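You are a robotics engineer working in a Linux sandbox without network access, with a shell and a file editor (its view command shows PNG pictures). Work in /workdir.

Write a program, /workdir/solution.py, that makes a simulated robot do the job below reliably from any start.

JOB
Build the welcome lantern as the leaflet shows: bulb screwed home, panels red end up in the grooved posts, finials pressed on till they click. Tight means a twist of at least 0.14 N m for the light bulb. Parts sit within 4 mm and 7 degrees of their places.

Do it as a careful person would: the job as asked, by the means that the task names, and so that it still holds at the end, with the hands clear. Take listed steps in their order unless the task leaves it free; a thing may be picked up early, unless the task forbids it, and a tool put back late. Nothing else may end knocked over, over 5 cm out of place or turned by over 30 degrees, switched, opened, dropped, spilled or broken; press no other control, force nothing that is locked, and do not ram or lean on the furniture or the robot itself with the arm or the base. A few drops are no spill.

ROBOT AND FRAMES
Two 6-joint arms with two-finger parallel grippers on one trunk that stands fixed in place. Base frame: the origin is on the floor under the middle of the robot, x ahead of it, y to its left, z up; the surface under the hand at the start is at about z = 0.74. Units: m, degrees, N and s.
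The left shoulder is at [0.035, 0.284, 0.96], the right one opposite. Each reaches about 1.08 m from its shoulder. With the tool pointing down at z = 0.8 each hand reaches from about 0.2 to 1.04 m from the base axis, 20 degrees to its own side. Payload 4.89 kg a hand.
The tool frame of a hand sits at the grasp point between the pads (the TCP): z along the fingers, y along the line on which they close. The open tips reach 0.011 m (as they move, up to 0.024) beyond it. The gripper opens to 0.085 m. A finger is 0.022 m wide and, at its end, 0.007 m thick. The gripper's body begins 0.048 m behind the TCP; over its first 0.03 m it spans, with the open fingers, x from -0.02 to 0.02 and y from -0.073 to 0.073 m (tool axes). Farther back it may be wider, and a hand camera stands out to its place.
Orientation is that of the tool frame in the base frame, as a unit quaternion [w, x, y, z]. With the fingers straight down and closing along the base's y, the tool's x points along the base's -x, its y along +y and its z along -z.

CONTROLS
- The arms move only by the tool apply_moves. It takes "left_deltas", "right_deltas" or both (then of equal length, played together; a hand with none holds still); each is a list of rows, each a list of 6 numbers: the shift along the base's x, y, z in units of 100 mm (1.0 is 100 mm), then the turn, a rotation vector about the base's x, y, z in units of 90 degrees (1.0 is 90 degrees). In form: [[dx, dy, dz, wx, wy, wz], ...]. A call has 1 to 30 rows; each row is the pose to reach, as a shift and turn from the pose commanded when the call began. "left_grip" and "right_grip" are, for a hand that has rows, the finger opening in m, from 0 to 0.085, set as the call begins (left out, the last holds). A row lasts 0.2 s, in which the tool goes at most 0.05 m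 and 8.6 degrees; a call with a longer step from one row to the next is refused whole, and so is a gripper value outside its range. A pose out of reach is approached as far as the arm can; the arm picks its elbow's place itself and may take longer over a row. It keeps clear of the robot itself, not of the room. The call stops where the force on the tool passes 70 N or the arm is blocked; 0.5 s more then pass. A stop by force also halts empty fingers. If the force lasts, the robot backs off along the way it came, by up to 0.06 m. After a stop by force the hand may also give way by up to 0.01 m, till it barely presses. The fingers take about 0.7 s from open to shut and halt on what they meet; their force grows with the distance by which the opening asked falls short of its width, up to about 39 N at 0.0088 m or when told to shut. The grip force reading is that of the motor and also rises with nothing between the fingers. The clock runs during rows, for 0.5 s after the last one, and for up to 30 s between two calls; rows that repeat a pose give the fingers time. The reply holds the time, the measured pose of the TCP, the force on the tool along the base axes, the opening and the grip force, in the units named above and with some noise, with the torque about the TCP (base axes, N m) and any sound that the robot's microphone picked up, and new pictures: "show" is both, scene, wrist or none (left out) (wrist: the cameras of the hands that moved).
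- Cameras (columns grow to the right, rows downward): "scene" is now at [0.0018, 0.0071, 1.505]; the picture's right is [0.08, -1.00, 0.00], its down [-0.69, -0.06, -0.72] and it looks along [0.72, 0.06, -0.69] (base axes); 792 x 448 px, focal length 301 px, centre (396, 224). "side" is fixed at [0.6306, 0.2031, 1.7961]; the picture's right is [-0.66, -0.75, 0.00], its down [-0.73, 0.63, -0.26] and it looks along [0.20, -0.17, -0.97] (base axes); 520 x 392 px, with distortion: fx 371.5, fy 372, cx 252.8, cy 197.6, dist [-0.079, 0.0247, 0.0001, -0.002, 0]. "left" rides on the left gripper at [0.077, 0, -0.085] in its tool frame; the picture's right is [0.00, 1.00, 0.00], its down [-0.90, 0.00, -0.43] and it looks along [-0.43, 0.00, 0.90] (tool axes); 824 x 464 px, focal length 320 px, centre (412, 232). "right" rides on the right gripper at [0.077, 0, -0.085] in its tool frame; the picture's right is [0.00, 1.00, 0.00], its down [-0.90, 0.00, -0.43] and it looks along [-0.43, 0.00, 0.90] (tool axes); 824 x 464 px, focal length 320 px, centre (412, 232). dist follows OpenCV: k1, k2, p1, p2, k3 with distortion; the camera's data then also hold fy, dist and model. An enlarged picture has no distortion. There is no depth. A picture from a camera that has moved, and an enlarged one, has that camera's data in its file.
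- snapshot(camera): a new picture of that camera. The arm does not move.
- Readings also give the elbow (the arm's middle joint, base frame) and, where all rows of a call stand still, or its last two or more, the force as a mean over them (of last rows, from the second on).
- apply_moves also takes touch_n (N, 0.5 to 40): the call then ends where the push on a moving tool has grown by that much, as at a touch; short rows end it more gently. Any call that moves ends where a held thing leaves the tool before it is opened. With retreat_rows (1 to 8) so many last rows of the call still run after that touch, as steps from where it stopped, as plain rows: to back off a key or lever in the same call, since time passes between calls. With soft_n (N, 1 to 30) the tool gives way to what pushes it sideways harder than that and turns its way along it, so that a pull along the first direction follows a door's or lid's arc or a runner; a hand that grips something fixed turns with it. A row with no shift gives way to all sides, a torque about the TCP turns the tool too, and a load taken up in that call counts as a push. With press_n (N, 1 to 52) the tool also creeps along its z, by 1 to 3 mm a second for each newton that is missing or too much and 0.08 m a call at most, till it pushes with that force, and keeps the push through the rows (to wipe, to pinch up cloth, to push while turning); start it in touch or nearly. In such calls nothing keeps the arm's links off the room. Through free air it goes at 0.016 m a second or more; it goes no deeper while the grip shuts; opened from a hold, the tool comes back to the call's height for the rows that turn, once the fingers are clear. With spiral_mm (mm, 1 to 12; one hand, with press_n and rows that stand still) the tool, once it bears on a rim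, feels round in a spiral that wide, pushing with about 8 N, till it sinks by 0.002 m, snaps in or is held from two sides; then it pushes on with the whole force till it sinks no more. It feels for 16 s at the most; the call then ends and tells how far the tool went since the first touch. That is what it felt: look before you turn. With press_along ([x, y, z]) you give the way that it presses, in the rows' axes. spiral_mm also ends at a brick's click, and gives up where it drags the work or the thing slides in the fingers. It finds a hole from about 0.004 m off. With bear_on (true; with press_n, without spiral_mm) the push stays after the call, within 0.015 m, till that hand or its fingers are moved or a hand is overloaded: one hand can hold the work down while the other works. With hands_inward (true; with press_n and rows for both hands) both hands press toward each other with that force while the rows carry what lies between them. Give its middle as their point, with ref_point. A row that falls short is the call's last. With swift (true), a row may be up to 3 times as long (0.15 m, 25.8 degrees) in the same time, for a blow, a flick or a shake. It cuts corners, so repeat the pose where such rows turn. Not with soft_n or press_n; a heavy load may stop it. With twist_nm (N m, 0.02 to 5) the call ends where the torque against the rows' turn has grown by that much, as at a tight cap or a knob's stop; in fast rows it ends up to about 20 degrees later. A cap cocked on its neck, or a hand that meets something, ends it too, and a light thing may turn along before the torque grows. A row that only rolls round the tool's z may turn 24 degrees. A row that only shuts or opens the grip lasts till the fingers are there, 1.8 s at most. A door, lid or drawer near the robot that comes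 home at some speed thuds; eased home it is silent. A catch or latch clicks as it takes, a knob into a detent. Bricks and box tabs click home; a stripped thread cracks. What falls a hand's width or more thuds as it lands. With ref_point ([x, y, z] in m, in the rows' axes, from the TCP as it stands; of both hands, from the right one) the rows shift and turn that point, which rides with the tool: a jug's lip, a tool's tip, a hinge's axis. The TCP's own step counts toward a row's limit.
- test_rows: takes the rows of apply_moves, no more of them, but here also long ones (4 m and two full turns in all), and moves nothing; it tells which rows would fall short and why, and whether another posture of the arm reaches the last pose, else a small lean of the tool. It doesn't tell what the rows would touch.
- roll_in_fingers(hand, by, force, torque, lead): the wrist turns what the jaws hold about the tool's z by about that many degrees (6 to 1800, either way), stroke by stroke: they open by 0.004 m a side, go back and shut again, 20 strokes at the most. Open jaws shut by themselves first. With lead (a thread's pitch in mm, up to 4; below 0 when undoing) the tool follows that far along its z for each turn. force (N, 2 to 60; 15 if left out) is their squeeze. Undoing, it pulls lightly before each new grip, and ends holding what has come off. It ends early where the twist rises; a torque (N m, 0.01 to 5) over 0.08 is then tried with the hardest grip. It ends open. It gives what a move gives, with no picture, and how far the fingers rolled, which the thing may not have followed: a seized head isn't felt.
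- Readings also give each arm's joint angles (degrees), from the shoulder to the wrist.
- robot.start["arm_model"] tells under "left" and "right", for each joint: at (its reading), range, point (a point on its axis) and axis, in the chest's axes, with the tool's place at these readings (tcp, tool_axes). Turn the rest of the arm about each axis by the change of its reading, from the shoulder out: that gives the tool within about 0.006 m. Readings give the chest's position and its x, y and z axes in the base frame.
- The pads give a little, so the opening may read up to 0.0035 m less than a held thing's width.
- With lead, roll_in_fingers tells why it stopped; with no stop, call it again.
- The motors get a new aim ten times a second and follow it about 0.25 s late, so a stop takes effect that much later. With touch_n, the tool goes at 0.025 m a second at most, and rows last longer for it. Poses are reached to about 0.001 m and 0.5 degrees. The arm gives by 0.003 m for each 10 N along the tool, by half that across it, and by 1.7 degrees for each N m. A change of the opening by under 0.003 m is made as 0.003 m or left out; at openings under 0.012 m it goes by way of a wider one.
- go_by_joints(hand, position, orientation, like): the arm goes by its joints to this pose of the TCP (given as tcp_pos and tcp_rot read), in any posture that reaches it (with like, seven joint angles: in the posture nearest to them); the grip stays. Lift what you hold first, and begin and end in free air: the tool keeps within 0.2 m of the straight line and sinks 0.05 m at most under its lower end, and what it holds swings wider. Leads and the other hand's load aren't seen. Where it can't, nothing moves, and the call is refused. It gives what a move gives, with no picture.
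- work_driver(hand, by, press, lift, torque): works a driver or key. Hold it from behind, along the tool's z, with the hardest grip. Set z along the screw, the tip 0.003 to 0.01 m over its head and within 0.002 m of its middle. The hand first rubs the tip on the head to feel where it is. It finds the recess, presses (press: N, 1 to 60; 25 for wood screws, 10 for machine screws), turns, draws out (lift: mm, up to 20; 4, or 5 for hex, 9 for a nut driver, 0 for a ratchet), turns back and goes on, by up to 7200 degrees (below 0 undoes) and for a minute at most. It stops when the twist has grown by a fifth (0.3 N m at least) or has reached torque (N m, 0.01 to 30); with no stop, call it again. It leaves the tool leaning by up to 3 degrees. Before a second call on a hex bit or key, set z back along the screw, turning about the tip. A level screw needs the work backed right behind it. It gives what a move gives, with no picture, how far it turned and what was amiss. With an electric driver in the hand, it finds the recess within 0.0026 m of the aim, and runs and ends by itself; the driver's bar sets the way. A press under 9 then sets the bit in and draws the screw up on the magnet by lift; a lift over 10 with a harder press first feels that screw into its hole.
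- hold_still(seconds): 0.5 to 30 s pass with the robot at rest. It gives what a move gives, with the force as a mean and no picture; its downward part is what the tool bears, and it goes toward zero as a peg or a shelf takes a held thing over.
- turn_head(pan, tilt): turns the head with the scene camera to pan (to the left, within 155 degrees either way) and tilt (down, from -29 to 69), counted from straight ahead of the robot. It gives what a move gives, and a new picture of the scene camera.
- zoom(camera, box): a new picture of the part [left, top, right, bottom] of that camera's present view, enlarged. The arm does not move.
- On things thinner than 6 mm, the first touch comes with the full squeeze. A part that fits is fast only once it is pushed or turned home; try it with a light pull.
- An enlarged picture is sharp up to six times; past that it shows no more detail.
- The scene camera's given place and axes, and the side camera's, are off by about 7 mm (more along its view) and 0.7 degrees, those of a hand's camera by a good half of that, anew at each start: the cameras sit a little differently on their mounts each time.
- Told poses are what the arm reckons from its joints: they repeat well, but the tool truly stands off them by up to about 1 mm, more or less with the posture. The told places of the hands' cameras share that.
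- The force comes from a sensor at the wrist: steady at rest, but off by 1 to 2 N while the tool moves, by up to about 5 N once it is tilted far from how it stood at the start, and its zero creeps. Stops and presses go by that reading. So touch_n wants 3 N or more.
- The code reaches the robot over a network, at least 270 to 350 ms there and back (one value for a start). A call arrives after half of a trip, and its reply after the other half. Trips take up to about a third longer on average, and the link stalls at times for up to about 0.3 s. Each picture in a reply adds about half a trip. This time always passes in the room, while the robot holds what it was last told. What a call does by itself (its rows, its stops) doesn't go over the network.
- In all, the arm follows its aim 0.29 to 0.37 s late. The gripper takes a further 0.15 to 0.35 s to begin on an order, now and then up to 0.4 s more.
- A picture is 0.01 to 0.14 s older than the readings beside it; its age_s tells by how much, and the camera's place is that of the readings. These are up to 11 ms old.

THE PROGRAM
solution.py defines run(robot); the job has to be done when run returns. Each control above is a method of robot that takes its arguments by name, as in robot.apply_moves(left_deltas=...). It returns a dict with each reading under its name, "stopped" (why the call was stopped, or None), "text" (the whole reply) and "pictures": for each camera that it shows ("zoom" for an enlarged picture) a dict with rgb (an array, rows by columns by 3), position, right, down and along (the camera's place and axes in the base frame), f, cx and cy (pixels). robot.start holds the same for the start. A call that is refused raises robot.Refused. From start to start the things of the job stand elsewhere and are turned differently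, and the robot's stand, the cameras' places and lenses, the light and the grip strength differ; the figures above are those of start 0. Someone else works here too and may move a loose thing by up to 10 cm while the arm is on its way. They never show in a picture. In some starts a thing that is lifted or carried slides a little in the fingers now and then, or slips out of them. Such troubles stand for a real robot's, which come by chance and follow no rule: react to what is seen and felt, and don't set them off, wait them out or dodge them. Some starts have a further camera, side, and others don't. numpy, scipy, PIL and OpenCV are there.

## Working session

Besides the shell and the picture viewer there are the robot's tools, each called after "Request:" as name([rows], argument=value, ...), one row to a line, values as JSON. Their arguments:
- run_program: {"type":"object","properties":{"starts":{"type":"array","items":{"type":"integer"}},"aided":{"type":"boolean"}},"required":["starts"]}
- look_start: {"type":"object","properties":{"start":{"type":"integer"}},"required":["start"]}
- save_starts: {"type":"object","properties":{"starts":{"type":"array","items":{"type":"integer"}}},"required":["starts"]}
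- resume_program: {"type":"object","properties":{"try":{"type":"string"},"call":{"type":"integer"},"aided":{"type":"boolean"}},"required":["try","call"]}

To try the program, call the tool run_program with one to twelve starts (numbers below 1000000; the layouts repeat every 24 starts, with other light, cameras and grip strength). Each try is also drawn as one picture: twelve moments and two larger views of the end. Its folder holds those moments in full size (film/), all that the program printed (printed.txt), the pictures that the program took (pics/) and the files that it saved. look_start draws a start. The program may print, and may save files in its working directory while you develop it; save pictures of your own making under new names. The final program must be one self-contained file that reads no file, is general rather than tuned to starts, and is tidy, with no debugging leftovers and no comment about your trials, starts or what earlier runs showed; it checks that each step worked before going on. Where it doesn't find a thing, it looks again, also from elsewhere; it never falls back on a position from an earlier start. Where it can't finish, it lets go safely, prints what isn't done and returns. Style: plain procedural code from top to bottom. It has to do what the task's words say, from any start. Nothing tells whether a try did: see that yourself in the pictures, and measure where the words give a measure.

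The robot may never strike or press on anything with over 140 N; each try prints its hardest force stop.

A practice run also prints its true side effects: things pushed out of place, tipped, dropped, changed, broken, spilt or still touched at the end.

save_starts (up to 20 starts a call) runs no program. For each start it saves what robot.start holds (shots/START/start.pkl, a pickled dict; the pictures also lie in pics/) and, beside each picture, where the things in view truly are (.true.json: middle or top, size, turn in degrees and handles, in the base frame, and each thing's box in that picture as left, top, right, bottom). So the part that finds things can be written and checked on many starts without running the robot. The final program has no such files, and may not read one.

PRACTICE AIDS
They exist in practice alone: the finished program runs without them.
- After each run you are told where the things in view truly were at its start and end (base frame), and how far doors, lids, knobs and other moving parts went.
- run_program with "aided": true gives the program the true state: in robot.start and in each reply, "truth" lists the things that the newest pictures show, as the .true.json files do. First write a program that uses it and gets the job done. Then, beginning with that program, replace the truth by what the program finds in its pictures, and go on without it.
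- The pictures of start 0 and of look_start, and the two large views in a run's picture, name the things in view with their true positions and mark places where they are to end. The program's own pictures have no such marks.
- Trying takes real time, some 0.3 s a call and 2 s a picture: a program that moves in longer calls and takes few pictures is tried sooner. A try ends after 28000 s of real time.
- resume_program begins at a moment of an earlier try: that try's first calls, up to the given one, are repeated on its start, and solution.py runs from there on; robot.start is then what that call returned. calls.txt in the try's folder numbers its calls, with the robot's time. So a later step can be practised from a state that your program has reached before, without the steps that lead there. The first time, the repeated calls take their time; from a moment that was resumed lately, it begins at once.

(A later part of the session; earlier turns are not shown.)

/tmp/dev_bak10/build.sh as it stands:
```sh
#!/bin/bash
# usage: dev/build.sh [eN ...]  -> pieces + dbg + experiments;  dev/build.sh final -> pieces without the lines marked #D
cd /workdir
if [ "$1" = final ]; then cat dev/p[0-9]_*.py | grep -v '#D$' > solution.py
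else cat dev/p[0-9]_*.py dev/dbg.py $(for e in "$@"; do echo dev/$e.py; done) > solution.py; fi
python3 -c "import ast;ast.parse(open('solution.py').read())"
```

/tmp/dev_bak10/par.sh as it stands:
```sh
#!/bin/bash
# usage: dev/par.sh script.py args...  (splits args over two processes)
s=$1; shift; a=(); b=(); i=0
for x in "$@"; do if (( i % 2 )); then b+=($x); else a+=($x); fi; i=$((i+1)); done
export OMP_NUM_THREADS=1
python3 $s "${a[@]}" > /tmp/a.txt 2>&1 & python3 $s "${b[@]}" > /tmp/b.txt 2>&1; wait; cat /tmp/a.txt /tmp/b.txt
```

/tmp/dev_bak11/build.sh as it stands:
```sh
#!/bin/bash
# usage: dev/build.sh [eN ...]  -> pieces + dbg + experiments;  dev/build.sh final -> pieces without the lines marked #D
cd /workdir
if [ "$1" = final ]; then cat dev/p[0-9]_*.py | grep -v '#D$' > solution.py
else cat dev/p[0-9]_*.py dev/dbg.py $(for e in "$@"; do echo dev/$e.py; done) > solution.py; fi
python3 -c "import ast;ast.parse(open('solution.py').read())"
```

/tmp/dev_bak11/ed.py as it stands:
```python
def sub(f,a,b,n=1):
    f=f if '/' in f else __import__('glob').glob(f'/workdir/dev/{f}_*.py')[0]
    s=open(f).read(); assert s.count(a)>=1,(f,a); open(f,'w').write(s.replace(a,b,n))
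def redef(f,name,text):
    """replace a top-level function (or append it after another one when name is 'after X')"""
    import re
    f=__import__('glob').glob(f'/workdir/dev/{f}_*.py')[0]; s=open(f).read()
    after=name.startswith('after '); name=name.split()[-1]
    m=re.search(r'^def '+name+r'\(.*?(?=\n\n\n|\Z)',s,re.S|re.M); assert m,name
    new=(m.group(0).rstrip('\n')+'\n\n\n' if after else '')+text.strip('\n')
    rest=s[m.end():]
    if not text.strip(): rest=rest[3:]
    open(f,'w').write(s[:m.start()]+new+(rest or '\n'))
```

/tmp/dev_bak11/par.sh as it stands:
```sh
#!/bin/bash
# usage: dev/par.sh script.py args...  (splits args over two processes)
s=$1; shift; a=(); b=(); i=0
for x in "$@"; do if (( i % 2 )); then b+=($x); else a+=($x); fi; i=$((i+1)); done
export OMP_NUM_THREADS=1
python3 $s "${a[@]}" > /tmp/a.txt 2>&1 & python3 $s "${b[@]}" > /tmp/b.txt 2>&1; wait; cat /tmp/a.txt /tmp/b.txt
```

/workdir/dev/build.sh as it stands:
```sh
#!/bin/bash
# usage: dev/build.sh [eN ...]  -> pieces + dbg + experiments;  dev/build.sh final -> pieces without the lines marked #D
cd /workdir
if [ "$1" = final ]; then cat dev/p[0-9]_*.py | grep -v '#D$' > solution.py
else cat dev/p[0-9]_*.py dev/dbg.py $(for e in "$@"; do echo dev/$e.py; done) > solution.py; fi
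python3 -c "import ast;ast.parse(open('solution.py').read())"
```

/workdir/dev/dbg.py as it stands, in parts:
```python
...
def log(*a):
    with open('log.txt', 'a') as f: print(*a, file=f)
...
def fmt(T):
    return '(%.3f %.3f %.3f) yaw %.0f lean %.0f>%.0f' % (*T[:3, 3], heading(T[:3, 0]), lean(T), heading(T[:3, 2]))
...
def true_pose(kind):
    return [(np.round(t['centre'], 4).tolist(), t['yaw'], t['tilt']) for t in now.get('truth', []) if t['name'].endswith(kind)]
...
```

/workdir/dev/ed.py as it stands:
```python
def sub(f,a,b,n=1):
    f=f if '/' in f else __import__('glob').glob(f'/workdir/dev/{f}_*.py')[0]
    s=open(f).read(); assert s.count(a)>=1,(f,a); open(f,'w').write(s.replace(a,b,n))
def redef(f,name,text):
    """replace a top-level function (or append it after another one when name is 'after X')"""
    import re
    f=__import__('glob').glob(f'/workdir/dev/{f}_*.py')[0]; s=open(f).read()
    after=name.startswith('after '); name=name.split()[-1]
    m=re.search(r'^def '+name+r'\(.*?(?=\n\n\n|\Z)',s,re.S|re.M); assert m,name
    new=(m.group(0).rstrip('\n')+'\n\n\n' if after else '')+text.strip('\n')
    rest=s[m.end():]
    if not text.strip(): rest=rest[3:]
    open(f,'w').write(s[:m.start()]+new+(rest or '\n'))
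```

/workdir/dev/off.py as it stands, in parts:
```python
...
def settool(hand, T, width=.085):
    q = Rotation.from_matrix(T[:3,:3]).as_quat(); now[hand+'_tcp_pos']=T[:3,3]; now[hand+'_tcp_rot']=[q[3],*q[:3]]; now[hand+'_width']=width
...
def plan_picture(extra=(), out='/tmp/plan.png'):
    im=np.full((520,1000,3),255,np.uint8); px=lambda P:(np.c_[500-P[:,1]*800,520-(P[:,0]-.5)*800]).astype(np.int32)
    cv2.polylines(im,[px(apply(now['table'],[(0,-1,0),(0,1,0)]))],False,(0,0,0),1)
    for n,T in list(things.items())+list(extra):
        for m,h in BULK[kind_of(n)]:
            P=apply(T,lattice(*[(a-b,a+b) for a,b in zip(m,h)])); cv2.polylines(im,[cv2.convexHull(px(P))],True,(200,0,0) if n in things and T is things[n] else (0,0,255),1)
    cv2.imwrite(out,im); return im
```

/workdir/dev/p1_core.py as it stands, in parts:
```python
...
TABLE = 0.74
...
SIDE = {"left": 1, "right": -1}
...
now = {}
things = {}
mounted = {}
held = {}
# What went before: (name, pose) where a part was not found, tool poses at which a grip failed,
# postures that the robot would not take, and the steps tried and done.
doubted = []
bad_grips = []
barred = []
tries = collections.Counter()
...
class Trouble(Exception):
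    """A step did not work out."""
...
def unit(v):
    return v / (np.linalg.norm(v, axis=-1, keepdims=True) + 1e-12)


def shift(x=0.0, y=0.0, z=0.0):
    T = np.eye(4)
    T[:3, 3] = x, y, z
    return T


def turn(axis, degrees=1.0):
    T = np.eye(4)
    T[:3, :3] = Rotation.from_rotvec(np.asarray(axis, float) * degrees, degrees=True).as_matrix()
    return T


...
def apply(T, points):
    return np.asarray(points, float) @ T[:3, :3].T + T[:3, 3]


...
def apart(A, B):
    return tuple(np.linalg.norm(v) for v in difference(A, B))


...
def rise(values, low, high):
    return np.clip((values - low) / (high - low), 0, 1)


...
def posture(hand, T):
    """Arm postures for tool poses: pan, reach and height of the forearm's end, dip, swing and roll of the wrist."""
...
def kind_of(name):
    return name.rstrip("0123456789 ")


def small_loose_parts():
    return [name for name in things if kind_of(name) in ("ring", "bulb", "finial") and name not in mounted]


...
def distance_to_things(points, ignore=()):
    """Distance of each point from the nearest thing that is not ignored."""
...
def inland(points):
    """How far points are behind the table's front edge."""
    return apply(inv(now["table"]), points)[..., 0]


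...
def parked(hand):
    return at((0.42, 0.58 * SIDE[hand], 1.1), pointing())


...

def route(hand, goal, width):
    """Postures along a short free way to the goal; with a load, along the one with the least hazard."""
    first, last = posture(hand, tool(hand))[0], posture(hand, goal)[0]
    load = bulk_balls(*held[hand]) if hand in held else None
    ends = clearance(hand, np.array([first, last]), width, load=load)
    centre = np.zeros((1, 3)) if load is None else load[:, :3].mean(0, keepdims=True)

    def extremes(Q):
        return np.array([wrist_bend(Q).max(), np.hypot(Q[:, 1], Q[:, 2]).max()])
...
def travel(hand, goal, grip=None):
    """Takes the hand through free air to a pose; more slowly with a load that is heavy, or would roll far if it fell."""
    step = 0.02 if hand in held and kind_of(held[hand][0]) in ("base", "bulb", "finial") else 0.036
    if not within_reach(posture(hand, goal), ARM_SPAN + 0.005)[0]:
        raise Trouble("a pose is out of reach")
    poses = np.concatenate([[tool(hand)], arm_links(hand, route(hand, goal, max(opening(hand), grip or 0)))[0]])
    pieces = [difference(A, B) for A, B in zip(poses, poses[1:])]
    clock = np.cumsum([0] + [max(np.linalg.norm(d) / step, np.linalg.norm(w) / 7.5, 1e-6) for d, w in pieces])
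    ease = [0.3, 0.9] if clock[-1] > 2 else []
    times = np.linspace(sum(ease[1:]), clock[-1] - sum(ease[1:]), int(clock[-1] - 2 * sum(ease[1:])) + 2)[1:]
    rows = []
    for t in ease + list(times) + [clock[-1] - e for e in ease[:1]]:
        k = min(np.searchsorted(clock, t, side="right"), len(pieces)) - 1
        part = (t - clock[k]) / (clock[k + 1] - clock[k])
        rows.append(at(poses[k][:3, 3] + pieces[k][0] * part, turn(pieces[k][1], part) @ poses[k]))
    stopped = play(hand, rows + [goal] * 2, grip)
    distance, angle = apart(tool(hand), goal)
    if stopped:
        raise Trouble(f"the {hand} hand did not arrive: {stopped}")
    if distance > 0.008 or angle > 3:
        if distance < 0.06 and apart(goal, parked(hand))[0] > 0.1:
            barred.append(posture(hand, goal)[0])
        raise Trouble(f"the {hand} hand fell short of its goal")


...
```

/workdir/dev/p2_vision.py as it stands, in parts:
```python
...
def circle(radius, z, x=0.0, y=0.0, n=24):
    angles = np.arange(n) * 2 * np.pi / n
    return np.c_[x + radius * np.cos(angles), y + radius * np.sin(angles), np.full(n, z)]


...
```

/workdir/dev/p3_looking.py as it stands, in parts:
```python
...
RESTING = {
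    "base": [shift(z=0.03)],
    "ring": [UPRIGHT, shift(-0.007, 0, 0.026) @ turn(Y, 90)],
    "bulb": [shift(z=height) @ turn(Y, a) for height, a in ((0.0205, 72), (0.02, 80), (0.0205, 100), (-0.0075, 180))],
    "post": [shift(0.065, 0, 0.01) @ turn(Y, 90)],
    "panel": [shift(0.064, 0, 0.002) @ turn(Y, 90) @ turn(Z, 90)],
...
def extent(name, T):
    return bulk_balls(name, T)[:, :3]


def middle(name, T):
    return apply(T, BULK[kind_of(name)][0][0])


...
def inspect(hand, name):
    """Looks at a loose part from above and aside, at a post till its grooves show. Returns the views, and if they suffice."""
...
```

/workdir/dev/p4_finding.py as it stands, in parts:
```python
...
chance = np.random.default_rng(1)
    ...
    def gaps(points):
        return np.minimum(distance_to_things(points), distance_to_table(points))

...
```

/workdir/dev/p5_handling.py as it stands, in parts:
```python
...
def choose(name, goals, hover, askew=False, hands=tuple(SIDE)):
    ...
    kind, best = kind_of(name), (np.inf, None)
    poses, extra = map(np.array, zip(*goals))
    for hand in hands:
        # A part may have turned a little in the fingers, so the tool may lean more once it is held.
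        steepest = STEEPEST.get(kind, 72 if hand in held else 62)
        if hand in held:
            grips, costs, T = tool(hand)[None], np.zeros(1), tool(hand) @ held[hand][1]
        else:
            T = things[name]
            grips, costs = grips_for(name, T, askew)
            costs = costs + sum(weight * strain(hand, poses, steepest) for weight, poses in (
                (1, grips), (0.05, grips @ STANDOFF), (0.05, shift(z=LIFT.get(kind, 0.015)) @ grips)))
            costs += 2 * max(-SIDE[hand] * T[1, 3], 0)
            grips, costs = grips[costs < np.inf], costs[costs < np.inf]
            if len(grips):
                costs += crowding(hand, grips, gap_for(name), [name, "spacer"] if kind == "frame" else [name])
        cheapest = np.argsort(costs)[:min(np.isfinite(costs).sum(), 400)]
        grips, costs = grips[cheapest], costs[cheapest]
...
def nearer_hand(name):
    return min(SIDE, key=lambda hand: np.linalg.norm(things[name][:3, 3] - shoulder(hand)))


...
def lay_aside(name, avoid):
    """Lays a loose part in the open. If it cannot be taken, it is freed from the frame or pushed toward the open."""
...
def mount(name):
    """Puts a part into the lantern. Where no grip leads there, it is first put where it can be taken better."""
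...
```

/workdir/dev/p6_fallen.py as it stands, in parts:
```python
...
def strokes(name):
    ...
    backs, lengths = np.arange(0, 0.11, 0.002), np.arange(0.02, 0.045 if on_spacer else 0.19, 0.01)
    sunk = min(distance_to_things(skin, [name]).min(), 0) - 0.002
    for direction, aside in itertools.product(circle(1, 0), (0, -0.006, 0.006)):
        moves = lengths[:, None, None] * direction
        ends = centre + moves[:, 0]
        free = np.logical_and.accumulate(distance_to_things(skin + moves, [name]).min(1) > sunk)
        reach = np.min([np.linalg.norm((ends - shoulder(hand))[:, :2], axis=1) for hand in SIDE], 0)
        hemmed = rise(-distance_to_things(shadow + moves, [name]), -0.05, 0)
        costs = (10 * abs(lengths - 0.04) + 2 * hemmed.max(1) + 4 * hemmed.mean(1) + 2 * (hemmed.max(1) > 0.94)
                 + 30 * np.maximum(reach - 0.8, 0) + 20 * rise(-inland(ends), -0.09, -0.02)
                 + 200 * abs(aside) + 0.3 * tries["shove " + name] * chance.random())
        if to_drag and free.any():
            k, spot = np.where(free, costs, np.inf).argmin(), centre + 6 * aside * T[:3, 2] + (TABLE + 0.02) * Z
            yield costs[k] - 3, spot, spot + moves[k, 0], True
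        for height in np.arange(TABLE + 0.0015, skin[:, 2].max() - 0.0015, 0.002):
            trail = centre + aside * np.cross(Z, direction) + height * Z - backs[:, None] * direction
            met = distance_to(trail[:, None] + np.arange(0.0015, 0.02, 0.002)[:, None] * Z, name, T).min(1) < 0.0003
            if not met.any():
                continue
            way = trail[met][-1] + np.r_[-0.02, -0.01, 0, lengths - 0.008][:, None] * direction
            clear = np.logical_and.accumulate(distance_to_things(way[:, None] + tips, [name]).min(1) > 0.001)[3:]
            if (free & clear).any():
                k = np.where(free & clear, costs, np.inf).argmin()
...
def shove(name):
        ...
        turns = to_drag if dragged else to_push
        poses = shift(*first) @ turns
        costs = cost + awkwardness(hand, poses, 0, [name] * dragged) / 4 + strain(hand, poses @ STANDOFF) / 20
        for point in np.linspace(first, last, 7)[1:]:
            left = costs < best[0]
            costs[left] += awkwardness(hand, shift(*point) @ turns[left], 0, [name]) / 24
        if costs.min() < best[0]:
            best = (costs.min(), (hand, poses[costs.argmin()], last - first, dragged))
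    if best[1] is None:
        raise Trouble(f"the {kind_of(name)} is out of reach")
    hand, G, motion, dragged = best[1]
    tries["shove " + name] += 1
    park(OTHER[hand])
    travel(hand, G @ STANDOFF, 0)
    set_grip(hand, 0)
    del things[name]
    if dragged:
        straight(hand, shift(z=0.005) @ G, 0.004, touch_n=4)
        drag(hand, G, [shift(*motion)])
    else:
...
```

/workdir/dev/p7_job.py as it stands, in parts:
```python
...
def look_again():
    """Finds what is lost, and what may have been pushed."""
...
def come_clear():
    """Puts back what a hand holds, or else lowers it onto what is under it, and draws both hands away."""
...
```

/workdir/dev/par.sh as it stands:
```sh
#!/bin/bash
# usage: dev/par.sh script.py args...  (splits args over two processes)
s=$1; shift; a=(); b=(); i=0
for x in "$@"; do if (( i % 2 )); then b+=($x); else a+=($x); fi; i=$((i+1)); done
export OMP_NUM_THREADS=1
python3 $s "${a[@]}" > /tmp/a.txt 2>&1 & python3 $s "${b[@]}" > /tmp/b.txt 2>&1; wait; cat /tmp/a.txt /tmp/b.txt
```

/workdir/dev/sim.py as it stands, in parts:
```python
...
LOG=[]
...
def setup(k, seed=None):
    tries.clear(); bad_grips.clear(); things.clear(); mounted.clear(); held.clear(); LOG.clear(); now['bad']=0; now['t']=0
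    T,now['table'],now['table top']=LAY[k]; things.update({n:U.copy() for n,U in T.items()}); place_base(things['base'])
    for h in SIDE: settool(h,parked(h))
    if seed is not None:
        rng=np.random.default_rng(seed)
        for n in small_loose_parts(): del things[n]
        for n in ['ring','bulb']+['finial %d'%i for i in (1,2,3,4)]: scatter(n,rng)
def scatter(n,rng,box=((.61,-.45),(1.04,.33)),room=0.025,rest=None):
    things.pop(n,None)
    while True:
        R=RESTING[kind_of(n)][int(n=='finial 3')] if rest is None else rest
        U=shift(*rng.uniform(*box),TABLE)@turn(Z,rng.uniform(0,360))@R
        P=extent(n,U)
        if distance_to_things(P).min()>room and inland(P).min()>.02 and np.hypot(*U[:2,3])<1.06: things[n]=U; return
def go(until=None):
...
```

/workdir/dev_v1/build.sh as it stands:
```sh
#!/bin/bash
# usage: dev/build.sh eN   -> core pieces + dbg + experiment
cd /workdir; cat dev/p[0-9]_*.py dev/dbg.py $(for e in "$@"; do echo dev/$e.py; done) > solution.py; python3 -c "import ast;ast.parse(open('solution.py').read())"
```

```bash
cd /workdir && cat > dev/t73.py <<'E'
# planning only: a part lies somewhere (hemmed in); does the plan lead on?  args kind:layout
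import sys; ARGS=sys.argv[1:]; sys.argv=sys.argv[:1]; __name__='x'
exec(open('/workdir/dev/sim.py').read())
_shove=shove
def shove(name):
    T=things[name]; _shove(name); l=[x for x in LOG if 'shove' in x][-1]
    m=np.array([float(v) for v in l.split('[')[1].split(']')[0].split()]); dragged='True' in l
    things[name]=shift(*(m if dragged else m-0.012*unit(m)))@T; SH.append('D' if dragged else 'P')
for a in ARGS:
    kind,k=a.split(':'); k=int(k); rng=np.random.default_rng(k)
    setup(k); name=kind+' %d'%rng.integers(1,5) if kind in('post','finial') else kind; go(until=name)
    keep=(dict(things),dict(mounted)); keepdone=set(done)
    for trial in range(int(os.environ.get('N',8))):
        things.clear(); things.update(keep[0]); mounted.clear(); mounted.update(keep[1]); tries.clear(); held.clear(); bad_grips.clear(); LOG.clear(); SH=[]
        for h in SIDE: settool(h,parked(h))
        while True:
            scatter(name,rng,((.6,-.35),(1.08,.4)),0.0005, RESTING[kind][0])
            if distance_to_things(extent(name,things[name]),[name]).min()<0.012: break
        T0=things[name].copy(); out=''; t0=time.time()
        for n in range(8):
            tries[name]+=1
            try: mount(name)
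            except Trouble as e: out+=str(e)+'; '; come_clear()
            if name in mounted or out.count(';')>1: break
        aside=[l.split('(')[0].split('down')[1].strip() for l in LOG if 'set down' in l]
        print(a,trial,fmt(T0),'OK' if name in mounted else 'FAIL',n+1,''.join(SH),aside,out,'%.0fs'%(time.time()-t0),flush=True)
        if name not in mounted: plan_picture([(name,T0)],f'/tmp/fail_{kind}_{k}_{trial}.png')
E
rm -f /tmp/fail_*; timeout 570 dev/par.sh dev/t73.py post:0 post:1 post:2 post:3 post:4 post:5 post:6 post:7 | cut -c1-170
```

```text
post:0 0 (1.010 0.032 0.750) yaw -23 lean 90>-23 OK 2  ['post 4']  2s
post:0 1 (0.994 0.118 0.750) yaw 108 lean 90>108 OK 1  []  1s
post:0 2 (1.012 0.156 0.750) yaw -24 lean 90>-24 OK 2  ['post 4']  2s
post:0 3 (0.948 -0.403 0.750) yaw -87 lean 90>-87 OK 2  []  4s
post:0 4 (0.774 -0.211 0.750) yaw -40 lean 90>-40 OK 2  []  2s
post:0 5 (0.918 0.045 0.750) yaw 152 lean 90>152 OK 1  []  1s
post:0 6 (0.897 0.182 0.750) yaw -31 lean 90>-31 OK 1  []  1s
post:0 7 (0.728 -0.276 0.750) yaw -117 lean 90>-117 OK 2  []  3s
post:2 0 (0.845 -0.052 0.750) yaw -174 lean 90>-174 OK 2  ['post 4']  2s
post:2 1 (0.773 -0.400 0.750) yaw -62 lean 90>-62 OK 2  []  3s
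post:2 2 (0.723 -0.085 0.750) yaw -172 lean 90>-172 OK 2 D []  3s
post:2 3 (0.778 -0.382 0.750) yaw -39 lean 90>-39 OK 2  []  3s
post:2 4 (0.873 0.094 0.750) yaw -4 lean 90>-4 OK 2  ['post 4']  2s
post:2 5 (0.711 -0.103 0.750) yaw 57 lean 90>57 OK 2  ['post 4']  4s
post:2 6 (0.934 -0.153 0.750) yaw 108 lean 90>108 OK 7 DDDD ['post 4']  12s
post:2 7 (0.761 -0.181 0.750) yaw 44 lean 90>44 OK 2  ['post 4']  3s
post:4 0 (0.900 0.008 0.750) yaw -15 lean 90>-15 OK 2  ['post 3']  3s
post:4 1 (0.851 0.322 0.750) yaw -150 lean 90>-150 OK 2  []  2s
post:4 2 (0.956 0.289 0.750) yaw 69 lean 90>69 OK 2  ['post 3']  2s
post:4 3 (0.622 -0.301 0.750) yaw -110 lean 90>-110 OK 1  []  1s
post:4 4 (0.778 0.061 0.750) yaw -83 lean 90>-83 OK 1  []  1s
post:4 5 (0.665 -0.387 0.750) yaw -89 lean 90>-89 OK 1  []  1s
post:4 6 (0.916 0.175 0.750) yaw -137 lean 90>-137 OK 2  []  2s
post:4 7 (1.026 -0.015 0.750) yaw -97 lean 90>-97 OK 6 DDDD []  11s
post:6 0 (0.990 -0.370 0.750) yaw -99 lean 90>-99 OK 1  []  1s
post:6 1 (0.972 0.324 0.750) yaw 72 lean 90>72 OK 2  ['post 2']  2s
post:6 2 (0.753 -0.330 0.750) yaw -82 lean 90>-82 OK 1  []  1s
post:6 3 (0.737 0.416 0.750) yaw 43 lean 90>43 OK 1  []  1s
post:6 4 (1.008 0.263 0.750) yaw -67 lean 90>-67 FAIL 2  [] no free way for the left hand; no free way for the left hand;  1s
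post:6 5 (0.946 0.305 0.750) yaw -159 lean 90>-159 OK 1  []  1s
post:6 6 (1.013 -0.154 0.750) yaw 94 lean 90>94 OK 4 DDD []  6s
post:6 7 (0.686 -0.300 0.750) yaw -119 lean 90>-119 OK 1  []  1s
post:1 0 (1.011 0.068 0.750) yaw 99 lean 90>99 OK 2 D []  2s
post:1 1 (0.757 -0.173 0.750) yaw -111 lean 90>-111 OK 1  []  1s
post:1 2 (0.894 -0.129 0.750) yaw -99 lean 90>-99 OK 1  []  1s
post:1 3 (0.865 -0.033 0.750) yaw 40 lean 90>40 OK 2  []  2s
post:1 4 (0.814 0.071 0.750) yaw -10 lean 90>-10 OK 2 D []  4s
post:1 5 (0.637 -0.253 0.750) yaw -178 lean 90>-178 OK 1  []  1s
post:1 6 (0.824 -0.231 0.750) yaw -57 lean 90>-57 OK 2  []  3s
post:1 7 (0.795 -0.231 0.750) yaw 17 lean 90>17 OK 1  []  1s
post:3 0 (0.997 -0.093 0.750) yaw -87 lean 90>-87 OK 3 D []  4s
post:3 1 (0.635 0.328 0.750) yaw -135 lean 90>-135 OK 2  []  2s
post:3 2 (0.993 -0.193 0.750) yaw 107 lean 90>107 FAIL 2  [] the post is out of reach; the post is out of reach;  3s
post:3 3 (0.877 -0.208 0.750) yaw -164 lean 90>-164 OK 3 D []  4s
post:3 4 (0.725 -0.347 0.750) yaw -170 lean 90>-170 OK 2  []  2s
post:3 5 (0.706 -0.182 0.750) yaw -154 lean 90>-154 OK 2  []  2s
post:3 6 (0.705 -0.176 0.750) yaw 101 lean 90>101 OK 3  ['post 4']  3s
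post:3 7 (0.700 -0.196 0.750) yaw -167 lean 90>-167 OK 2  []  3s
post:5 0 (0.731 -0.300 0.750) yaw -109 lean 90>-109 OK 1  []  1s
post:5 1 (0.930 0.096 0.750) yaw -114 lean 90>-114 OK 3 DD []  9s
post:5 2 (1.003 0.086 0.750) yaw -21 lean 90>-21 OK 2  ['post 3']  2s
post:5 3 (0.997 0.175 0.750) yaw 2 lean 90>2 OK 2  []  2s
post:5 4 (0.711 -0.250 0.750) yaw 78 lean 90>78 OK 1  []  1s
post:5 5 (0.822 -0.024 0.750) yaw -139 lean 90>-139 OK 2  []  2s
post:5 6 (0.790 -0.308 0.750) yaw 6 lean 90>6 OK 2  []  2s
post:5 7 (0.815 -0.306 0.750) yaw -23 lean 90>-23 OK 2  []  3s
post:7 0 (0.661 0.439 0.750) yaw 77 lean 90>77 OK 2  []  2s
post:7 1 (0.825 -0.282 0.750) yaw 44 lean 90>44 OK 1  []  1s
post:7 2 (0.737 -0.162 0.750) yaw 125 lean 90>125 OK 1  []  1s
post:7 3 (0.965 -0.187 0.750) yaw 22 lean 90>22 OK 2  ['post 4']  2s
post:7 4 (0.823 0.163 0.750) yaw -67 lean 90>-67 OK 3  ['post 4']  3s
post:7 5 (0.707 -0.312 0.750) yaw -134 lean 90>-134 OK 1  []  1s
post:7 6 (0.983 -0.046 0.750) yaw 23 lean 90>23 OK 2  ['post 4']  2s
post:7 7 (0.932 -0.104 0.750) yaw -129 lean 90>-129 OK 1  []  1s
```

```bash
cd /workdir && python3 - <<'E'
import cv2,glob,numpy as np
ims=[cv2.imread(f) for f in sorted(glob.glob('/tmp/fail_*'))]
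cv2.imwrite('/tmp/m.png',np.vstack(ims))
E
sed -e "s/except Trouble as e: out+=str(e)+'; '; come_clear()/except Trouble as e: out+=str(e)+'; '; print(__import__('traceback').format_exc()[-900:], fmt(tool('left')@DOWN), LOG[-3:]); come_clear()/" dev/t73.py > /tmp/t73b.py; N=5 python3 /tmp/t73b.py post:6 | cut -c1-250 | tail -32
```

```text
  File "/tmp/t73b.py", line 22, in <module>
    try: mount(name)
         ~~~~~^^^^^^
  File "/workdir/dev/p5_handling.py", line 392, in mount
    hand = take(name, lambda: [(things["base"] @ T, cost) for T, cost in aims], HOVER[kind])
  File "/workdir/dev/p5_handling.py", line 187, in take
    travel(hand, plan[1] @ STANDOFF, gap_for(name))
    ~~~~~~^^^^^^^^^^^^^^^^^^^^^^^^^^^^^^^^^^^^^^^^^
  File "/workdir/dev/p1_core.py", line 479, in travel
    poses = np.concatenate([[tool(hand)], arm_links(hand, route(hand, goal, max(opening(hand), grip or 0)))[0]])
                                                          ~~~~~^^^^^^^^^^^^^^^^^^^^^^^^^^^^^^^^^^^^^^^^^^^
  File "/workdir/dev/p1_core.py", line 470, in route
    raise Trouble("no free way for the " + hand + " hand")
x.Trouble: no free way for the left hand
 (0.965 0.312 0.933) yaw 30 lean 10>-150 []
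Traceback (most recent call last):
  File "/tmp/t73b.py", line 22, in <module>
    try: mount(name)
         ~~~~~^^^^^^
  File "/workdir/dev/p5_handling.py", line 392, in mount
    hand = take(name, lambda: [(things["base"] @ T, cost) for T, cost in aims], HOVER[kind])
  File "/workdir/dev/p5_handling.py", line 187, in take
    travel(hand, plan[1] @ STANDOFF, gap_for(name))
    ~~~~~~^^^^^^^^^^^^^^^^^^^^^^^^^^^^^^^^^^^^^^^^^
  File "/workdir/dev/p1_core.py", line 479, in travel
    poses = np.concatenate([[tool(hand)], arm_links(hand, route(hand, goal, max(opening(hand), grip or 0)))[0]])
                                                          ~~~~~^^^^^^^^^^^^^^^^^^^^^^^^^^^^^^^^^^^^^^^^^^^
  File "/workdir/dev/p1_core.py", line 470, in route
    raise Trouble("no free way for the " + hand + " hand")
x.Trouble: no free way for the left hand
 (0.965 0.312 0.933) yaw 30 lean 10>-150 ['STATE 0 196']
post:6 4 (1.008 0.263 0.750) yaw -67 lean 90>-67 FAIL 2  [] no free way for the left hand; no free way for the left hand;  1s
```

View /tmp/m.png

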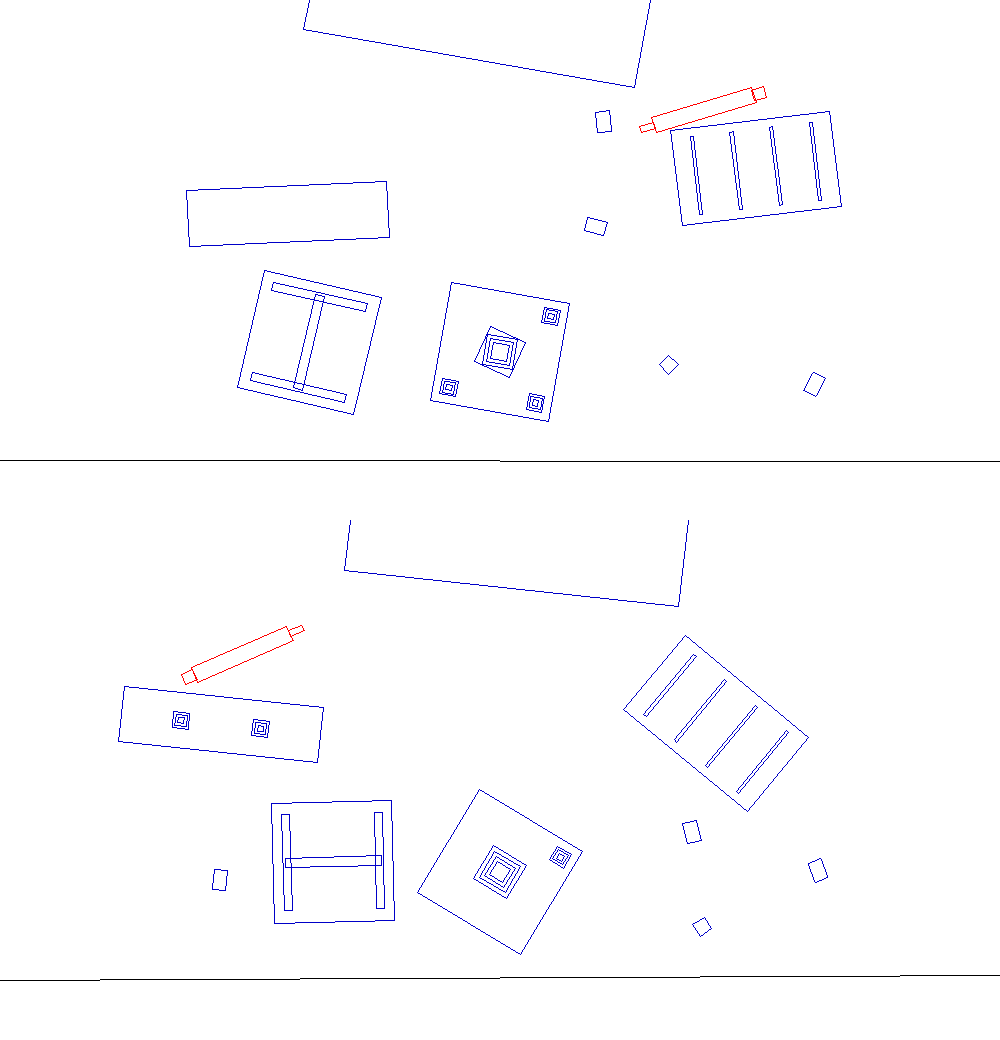

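```bash
cd /workdir && python3 - <<'E'
exec(open('/workdir/dev/ed.py').read())
sub('p6','''        if to_drag and free.any():
            k, spot = np.where(free, costs, np.inf).argmin(), centre + 6 * aside * T[:3, 2] + (TABLE + 0.02) * Z
            yield costs[k] - 3, spot, spot + moves[k, 0], True
''','''        for along in (0, -0.03, 0.03, -0.056, 0.056) if to_drag and free.any() and not aside else ():
            k, spot = np.where(free, costs, np.inf).argmin(), centre + along * T[:3, 2] + (TABLE + 0.02) * Z
            yield costs[k] - 3 + 30 * abs(along), spot, spot + moves[k, 0], True
''')
sub('p1','''    if best[1] is None:
        raise Trouble("no free way for the " + hand + " hand")
''','''    if best[1] is None:
        bar(hand, goal)
        raise Trouble(f"no free way for the {hand} hand")
''')
sub('p1','''        if distance < 0.06 and apart(goal, parked(hand))[0] > 0.1:
            barred.append(posture(hand, goal)[0])
''','''        if distance < 0.06:
            bar(hand, goal)
''')
sub('p1','''def route(hand, goal, width):''','''def bar(hand, goal):
    """Keeps later plans away from a pose that the hand could not be brought to."""
    if apart(goal, parked(hand))[0] > 0.1:
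        barred.append(posture(hand, goal)[0])


def route(hand, goal, width):''')
sub('p1','''# postures that the robot would not take, and''','''# postures that could not be reached, and''')
E
sed -i 's/bad_grips.clear(); LOG.clear(); SH=\[\]/bad_grips.clear(); barred.clear(); LOG.clear(); SH=[]/; s/out.count(.;.)>1/out.count(";")>3/' dev/t73.py; sed -i 's/tries.clear(); bad_grips.clear(); things.clear()/tries.clear(); barred.clear(); bad_grips.clear(); things.clear()/' dev/sim.py
rm -f /tmp/fail_*; timeout 570 dev/par.sh dev/t73.py post:3 post:6 post:8 post:9 post:10 post:11 finial:0 finial:1 finial:2 finial:3| cut -c1-170 | grep -v "OK [12] "
```

```text
post:3 0 (0.997 -0.093 0.750) yaw -87 lean 90>-87 OK 3 D []  4s
post:3 2 (0.993 -0.193 0.750) yaw 107 lean 90>107 FAIL 8 DDDDDDDD []  13s
post:3 3 (0.877 -0.208 0.750) yaw -164 lean 90>-164 OK 3 D []  4s
post:3 6 (0.705 -0.176 0.750) yaw 101 lean 90>101 OK 3  ['post 4']  3s
post:6 4 (1.008 0.263 0.750) yaw -67 lean 90>-67 OK 3  ['post 2'] no free way for the left hand;  3s
post:6 6 (1.013 -0.154 0.750) yaw 94 lean 90>94 OK 3 DD []  5s
```

```bash
cd /workdir && cat /tmp/a.txt /tmp/b.txt | wc -l; sed -e "s/        if name not in mounted: plan_picture/        if name not in mounted: print('\\\\n'.join(l for l in LOG if 'shove' in l)); plan_picture/" dev/t73.py > /tmp/t73b.py; N=3 python3 /tmp/t73b.py post:3 | cut -c1-170
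```

```text
80
post:3 0 (0.997 -0.093 0.750) yaw -87 lean 90>-87 OK 3 D []  4s
post:3 1 (0.635 0.328 0.750) yaw -135 lean 90>-135 OK 2  []  2s
post:3 2 (0.993 -0.193 0.750) yaw 107 lean 90>107 FAIL 8 DDDDDDDD []  12s
   shove post 4 right True (0.994 -0.200 0.786) yaw -30 lean 30>150 [0.017 0.01  0.   ] went [ 0.017  0.01  -0.005] None [0. 0. 0.]
   shove post 4 right True (1.011 -0.190 0.786) yaw -30 lean 30>150 [-0.014  0.014  0.   ] went [-0.014  0.014 -0.005] None [0. 0. 0.]
   shove post 4 right True (0.996 -0.177 0.786) yaw -15 lean 30>165 [0.02 0.   0.  ] went [ 0.02   0.    -0.005] None [0. 0. 0.]
   shove post 4 right True (1.016 -0.177 0.786) yaw -15 lean 30>165 [-0.019 -0.005  0.   ] went [-0.019 -0.005 -0.005] None [0. 0. 0.]
   shove post 4 right True (0.998 -0.181 0.786) yaw -30 lean 30>150 [ 0.017 -0.01   0.   ] went [ 0.017 -0.01  -0.005] None [0. 0. 0.]
   shove post 4 right True (1.015 -0.191 0.786) yaw -30 lean 30>150 [-0.014  0.014  0.   ] went [-0.014  0.014 -0.005] None [0. 0. 0.]
   shove post 4 right True (1.000 -0.178 0.786) yaw -15 lean 30>165 [0.02 0.   0.  ] went [ 0.02   0.    -0.005] None [0. 0. 0.]
   shove post 4 right True (1.020 -0.178 0.786) yaw -15 lean 30>165 [-0.017 -0.01   0.   ] went [-0.017 -0.01  -0.005] None [0. 0. 0.]
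```

```bash
cd /workdir && python3 - <<'E'
exec(open('/workdir/dev/ed.py').read())
sub('p6','''        costs = (10 * abs(lengths - 0.04) + 2 * hemmed.max(1) + 4 * hemmed.mean(1) + 2 * (hemmed.max(1) > 0.94)
                 + 30 * np.maximum(reach - 0.8, 0) + 20 * rise(-inland(ends), -0.09, -0.02)
                 + 200 * abs(aside) + 0.3 * tries["shove " + name] * chance.random())
''','''        costs = (10 * abs(lengths - 0.04 - 0.02 * before) + 200 * abs(aside) + 0.3 * before * chance.random()
                 + 2 * hemmed.max(1) + 4 * hemmed.mean(1) + 2 * (hemmed.max(1) > 0.94)
                 + 30 * np.maximum(reach - 0.8, 0) + 20 * rise(-inland(ends), -0.09, -0.02))
''')
sub('p6','''    T = things[name]
    skin, centre = extent''','''    T, before = things[name], tries["shove " + name]
    skin, centre = extent''')
E
cat > dev/e25.py <<'E'
# practice: a post is laid down, dragged in several directions, and left flush against something; then the job goes on
_mount, _strokes = mount, strokes
def forced(name, move, along=0):
    global strokes
    T = things[name]; spot = middle(name, T) * [1, 1, 0] + along * T[:3, 2] + (TABLE + .02) * Z
    strokes = lambda name: [(0, spot, spot + move, True)]
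    before = true_pose('post')
    try: shove(name)
    finally: strokes = _strokes
    things[name] = shift(*move) @ T; log('WANT', fmt(things[name]))
    try: inspect(nearer_hand(name), name)
    except Trouble as e: log('lost', e); look_again(); inspect(nearer_hand(name), name)
    log('GOT ', fmt(things[name]), [t for t in true_pose('post') if t[2] > 45])
def mount(name):
    if kind_of(name) == 'post' and not now.get('practised') and len(mounted) == 4:
        now['practised'] = True
        lay_aside(name, extent('base', things['base'])); inspect(nearer_hand(name), name)
        for a, along in ((90, 0), (-135, 0.03), (0, 0.056), (180, 0)):
            T = things[name]; move = 0.035 * apply(turn(Z, a), T[:3, 2]) * [1, 1, 0]
            if distance_to_things(extent(name, shift(*move) @ T), [name]).min() < .004 or inland(extent(name, shift(*move) @ T)).min() < .0: move = -move
            try: forced(name, move, along)
            except Trouble as e: log('no drag', e)
        T = things[name]; best = None
        for d in circle(1, 0):
            L = np.arange(.01, .25, .002); gaps = distance_to_things(extent(name, T) + L[:, None, None] * d, [name] + small_loose_parts())
            hit = gaps.min(1) < 0.001
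            if hit.any():
                k = hit.argmax()
                if best is None or gaps[k].mean() < best[0]: best = (gaps[k].mean(), L[k] * d)
        try: forced(name, best[1])
        except Trouble as e: log('no drag', e)
        return shove(name)
    _mount(name)
E
dev/build.sh e25
```

```text
(no output)
```

Request:
run_program(starts=[245,94], aided=true)

```text
start 245: the program ran to its end; ended at 1962 s after 749 calls; force stops 0; side effects: none; picture: runs/065_start245/film.png
truly, at the start (base frame, m): lantern base middle [0.718, 0.118, 0.768], turned -84.0 degrees; brass ring middle [0.607, 0.375, 0.747], turned 5.0 degrees; grooved post middle [0.904, 0.436, 0.828], turned -84.0 degrees; silk panel middle [0.889, -0.069, 0.809], turned -12.0 degrees; grooved post middle [0.91, 0.386, 0.828], turned 6.0 degrees; silk panel middle [0.878, -0.118, 0.809], turned -12.0 degrees; grooved post middle [0.915, 0.336, 0.828], turned -84.0 degrees; silk panel middle [0.868, -0.167, 0.809], turned -12.0 degrees; grooved post middle [0.92, 0.286, 0.828], turned 96.0 degrees; silk panel middle [0.858, -0.21, 0.809], turned -12.0 degrees; top frame middle [0.759, 0.327, 0.758], turned -76.0 degrees; light bulb middle [0.889, 0.059, 0.756], turned -43.0 degrees; brass finial middle [0.904, 0.162, 0.749], turned -101.0 degrees; brass finial middle [0.99, 0.132, 0.749], turned -75.0 degrees; brass finial middle [0.674, -0.041, 0.749], turned 157.0 degrees; brass finial middle [0.783, -0.32, 0.749], turned -10.0 degrees
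truly, at the end (base frame, m): lantern base middle [0.71, -0.001, 0.768], turned -83.0 degrees; brass ring middle [0.71, 0.0, 0.777], turned -4.0 degrees; grooved post middle [0.772, -0.049, 0.836], turned 97.0 degrees; silk panel middle [0.717, -0.056, 0.834], turned 6.0 degrees; grooved post middle [0.759, 0.06, 0.836], turned -174.0 degrees; silk panel middle [0.655, -0.007, 0.834], turned 96.0 degrees; grooved post middle [0.65, 0.048, 0.836], turned -83.0 degrees; silk panel middle [0.704, 0.054, 0.834], turned 7.0 degrees; grooved post middle [0.662, -0.062, 0.836], turned 6.0 degrees; silk panel middle [0.766, 0.006, 0.834], turned 97.0 degrees; top frame middle [0.71, -0.001, 0.904], turned -84.0 degrees; light bulb middle [0.71, -0.001, 0.815], turned 138.0 degrees; brass finial middle [0.65, 0.048, 0.921], turned -179.0 degrees; brass finial middle [0.759, 0.06, 0.921], turned 99.0 degrees; brass finial middle [0.772, -0.049, 0.921], turned -40.0 degrees; brass finial middle [0.662, -0.062, 0.921], turned -42.0 degrees
post 3: 'post 3'
post 4: the post is not where it was seen
finial 1: the finial is not where it was seen
finial 3: the finial slipped out of the fingers
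The lantern is built.

start 94: the program ran to its end; ended at 1732 s after 667 calls; force stops 0; side effects: none; picture: runs/065_start94/film.png
truly, at the start (base frame, m): lantern base middle [0.776, 0.069, 0.768], turned 106.0 degrees; brass ring middle [0.727, -0.107, 0.747], turned 4.0 degrees; grooved post middle [0.938, 0.417, 0.828], turned -91.0 degrees; silk panel middle [0.865, -0.193, 0.809], turned 24.0 degrees; grooved post middle [0.936, 0.367, 0.828], turned -1.0 degrees; silk panel middle [0.886, -0.239, 0.809], turned 24.0 degrees; grooved post middle [0.935, 0.317, 0.828], turned -91.0 degrees; silk panel middle [0.906, -0.285, 0.809], turned 24.0 degrees; grooved post middle [0.934, 0.267, 0.828], turned 89.0 degrees; silk panel middle [0.924, -0.326, 0.809], turned 24.0 degrees; top frame middle [0.736, 0.331, 0.758], turned -77.0 degrees; light bulb middle [0.947, 0.101, 0.756], turned -35.0 degrees; brass finial middle [0.648, -0.154, 0.749], turned 61.0 degrees; brass finial middle [0.81, -0.054, 0.749], turned -6.0 degrees; brass finial middle [0.681, -0.261, 0.752], turned -107.0 degrees; brass finial middle [0.623, -0.383, 0.749], turned -179.0 degrees
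truly, at the end (base frame, m): lantern base middle [0.711, 0.0, 0.768], turned 96.0 degrees; brass ring middle [0.711, 0.0, 0.777], turned 35.0 degrees; grooved post middle [0.661, -0.061, 0.836], turned 6.0 degrees; silk panel middle [0.716, -0.055, 0.834], turned 6.0 degrees; grooved post middle [0.771, -0.049, 0.836], turned 95.0 degrees; silk panel middle [0.704, 0.054, 0.834], turned 6.0 degrees; grooved post middle [0.759, 0.06, 0.836], turned -174.0 degrees; silk panel middle [0.655, -0.006, 0.834], turned 96.0 degrees; grooved post middle [0.65, 0.049, 0.836], turned -84.0 degrees; silk panel middle [0.765, 0.005, 0.834], turned 96.0 degrees; top frame middle [0.711, 0.0, 0.904], turned -85.0 degrees; light bulb middle [0.711, 0.0, 0.815], turned -171.0 degrees; brass finial middle [0.65, 0.049, 0.921], turned 141.0 degrees; brass finial middle [0.662, -0.061, 0.921], turned -8.0 degrees; brass finial middle [0.771, -0.049, 0.921], turned -86.0 degrees; brass finial middle [0.759, 0.06, 0.921], turned -160.0 degrees
post 3: 'post 3'
post 4: the post is not where it was seen
The lantern is built.
```

```bash
cd /workdir && for s in 245 94; do grep -E "WANT|GOT|shove|no drag|lost|TROUBLE|Error|SLIP|set down post|      > " runs/065_start$s/log.txt | grep -v "snap\|roll_in" | cut -c1-200; echo; done; grep -B12 "KeyError" runs/065_start94/log.txt | cut -c1-160
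```

```text
   shove post 3 left False (0.892 0.355 0.788) yaw 0 lean 45>180 [0.    0.152 0.   ] went [-0.     0.152 -0.   ] None [-1.1 -2.1  0.5]
KeyError: 'post 3'
TROUBLE post 3 'post 3'
TROUBLE post 4 the post is not where it was seen
TROUBLE finial 1 the finial is not where it was seen
      > apply_moves 1689.5 stopped in row 12 (left hand): the held thing left the tool; the commanded pose is now the measured one []
SLIP finial 3 at (0.842 0.163 0.786) yaw -129 lean 39>178 after 5.2 s
TROUBLE finial 3 the finial slipped out of the fingers

   shove post 3 left False (0.941 0.233 0.790) yaw 45 lean 30>-135 [-0.096  0.166  0.   ] went [-0.096  0.166 -0.   ] None [ 0.9 -1.3 -0.5]
KeyError: 'post 3'
TROUBLE post 3 'post 3'
TROUBLE post 4 the post is not where it was seen

Traceback (most recent call last):
  File "solution.py", line 2366, in run
    action(*arguments)
    ~~~~~~^^^^^^^^^^^^
  File "solution.py", line 2462, in mount
    lay_aside(name, extent('base', things['base'])); inspect(nearer_hand(name), name)
                                                             ~~~~~~~~~~~^^^^^^
  File "solution.py", line 1678, in nearer_hand
    return min(SIDE, key=lambda hand: np.linalg.norm(things[name][:3, 3] - shoulder(hand)))
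  File "solution.py", line 1678, in <lambda>
    return min(SIDE, key=lambda hand: np.linalg.norm(things[name][:3, 3] - shoulder(hand)))
                                                     ~~~~~~^^^^^^
KeyError: 'post 3'
```

```bash
cd /workdir && grep -n -A25 "KeyError" runs/065_start94/log.txt | cut -c1-170; grep -n "post rack" runs/065_start94/log.txt runs/065_start245/log.txt | cut -c1-170
```

```text
149:KeyError: 'post 3'
150-
151-TROUBLE post 3 'post 3'
152-STATE 253 751.0
153-===== search 751.0
154-  still there? base (0.711 0.000 0.770) yaw 96 lean 0>0 0.79
155-  still there? frame (0.730 0.335 0.762) yaw 16 lean 0>0 0.63
156-  still there? panel rack (0.894 -0.259 0.740) yaw 24 lean 0>0 0.79
157-  still there? post rack (0.925 0.323 0.740) yaw -3 lean 0>0 0.1
158-    cand post rack (0.867 0.471 0.740) yaw -25 lean 0>0 merit 0.71 share 0.84 0 
159-  found post rack (0.867 0.471 0.740) yaw -25 lean 0>0 score 1.55 
160-    cand post 3 (0.896 0.473 0.770) yaw 178 lean 163>13 merit 0.54 share 0.53 0 err [ 9 -2  3] yaw -116 tilt 0
161-    cand post 3 (0.845 0.425 0.896) yaw 66 lean 12>-57 merit 0.52 share 0.57 0 err [-8 11  5] yaw 64 tilt 0
162-    cand post 3 (0.843 0.427 0.894) yaw 157 lean 0>174 merit 0.48 share 0.66 0 err [-2  1  2] yaw 64 tilt 0
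163-    cand post 3 (0.866 0.472 0.896) yaw 85 lean 1>-90 merit 0.47 share 0.63 0 err [-3  1  4] yaw -116 tilt 0
164-    cand post 3 (0.844 0.428 0.892) yaw -23 lean 0>0 merit 0.46 share 0.76 0 err [-2  2  0] yaw 64 tilt 0
165-    cand post 3 (0.867 0.471 0.892) yaw -27 lean 0>0 merit 0.45 share 0.72 0 err [-2  0  0] yaw -116 tilt 0
166-  found post 3 (0.844 0.428 0.892) yaw -23 lean 0>0 score 1.23 err [-2  2  0] yaw 64 tilt 0
167-  found finial 1 (0.654 -0.141 0.748) yaw -113 lean 84>-113 merit 0.84 err [1 2 1] yaw 61 tilt 84
168-  found finial 2 (0.743 -0.238 0.748) yaw 18 lean 84>18 merit 0.83 err [4 2 1] yaw 80 tilt 81
169-  found finial 3 (0.680 -0.260 0.740) yaw 118 lean 0>0 merit 0.80 err [-1  1  0] yaw -107 tilt 0
170-  found finial 4 (0.632 -0.389 0.748) yaw 136 lean 84>136 merit 0.77 err [0 2 1] yaw -179 tilt 84
171-===== post 3 794.0
172- 63 t 814 examine post 3 left (0.847 0.427 0.892) yaw -26 lean 0>0 share 0.72 err [1 1 0] yaw 64 tilt 0
173-      grooves [[nan, nan, nan, nan], [nan, 1.31, 1.47, nan]] -1.0 1.0
174- 64 t 817 examine post 3 left (0.847 0.427 0.892) yaw 64 lean 0>0 share 0.76 err [1 1 0] yaw 64 tilt 0
runs/065_start94/log.txt:14:    cand post rack (0.937 0.318 0.740) yaw 178 lean 0>0 merit 0.65 share 0.52 0 
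runs/065_start94/log.txt:15:  found post rack (0.937 0.318 0.740) yaw 178 lean 0>0 score 1.17 
runs/065_start94/log.txt:46:    cand post rack (0.934 0.318 0.740) yaw -1 lean 0>0 merit 0.72 share 0.88 0 
runs/065_start94/log.txt:47:  found post rack (0.934 0.318 0.740) yaw -1 lean 0>0 score 1.59 
runs/065_start94/log.txt:157:  still there? post rack (0.925 0.323 0.740) yaw -3 lean 0>0 0.1
runs/065_start94/log.txt:158:    cand post rack (0.867 0.471 0.740) yaw -25 lean 0>0 merit 0.71 share 0.84 0 
runs/065_start94/log.txt:159:  found post rack (0.867 0.471 0.740) yaw -25 lean 0>0 score 1.55 
runs/065_start94/log.txt:192:  still there? post rack (0.867 0.471 0.740) yaw -25 lean 0>0 0.84
runs/065_start245/log.txt:14:    cand post rack (0.918 0.328 0.740) yaw -172 lean 0>0 merit 0.63 share 0.58 0 
runs/065_start245/log.txt:15:  found post rack (0.918 0.328 0.740) yaw -172 lean 0>0 score 1.21 
runs/065_start245/log.txt:46:    cand post rack (0.916 0.335 0.740) yaw 6 lean 0>0 merit 0.71 share 0.84 0 
runs/065_start245/log.txt:47:  found post rack (0.916 0.335 0.740) yaw 6 lean 0>0 score 1.55 
runs/065_start245/log.txt:153:  still there? post rack (0.917 0.342 0.740) yaw 2 lean 0>0 0.31
runs/065_start245/log.txt:154:    cand post rack (0.915 0.476 0.740) yaw -179 lean 0>0 merit 0.66 share 0.84 0 
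runs/065_start245/log.txt:155:  found post rack (0.915 0.476 0.740) yaw -179 lean 0>0 score 1.51 
runs/065_start245/log.txt:188:  still there? post rack (0.914 0.476 0.740) yaw -179 lean 0>0 0.85
runs/065_start245/log.txt:279:  still there? post rack (0.914 0.476 0.740) yaw -179 lean 0>0 0.87
runs/065_start245/log.txt:345:  still there? post rack (0.915 0.476 0.740) yaw -179 lean 0>0 0.88
```

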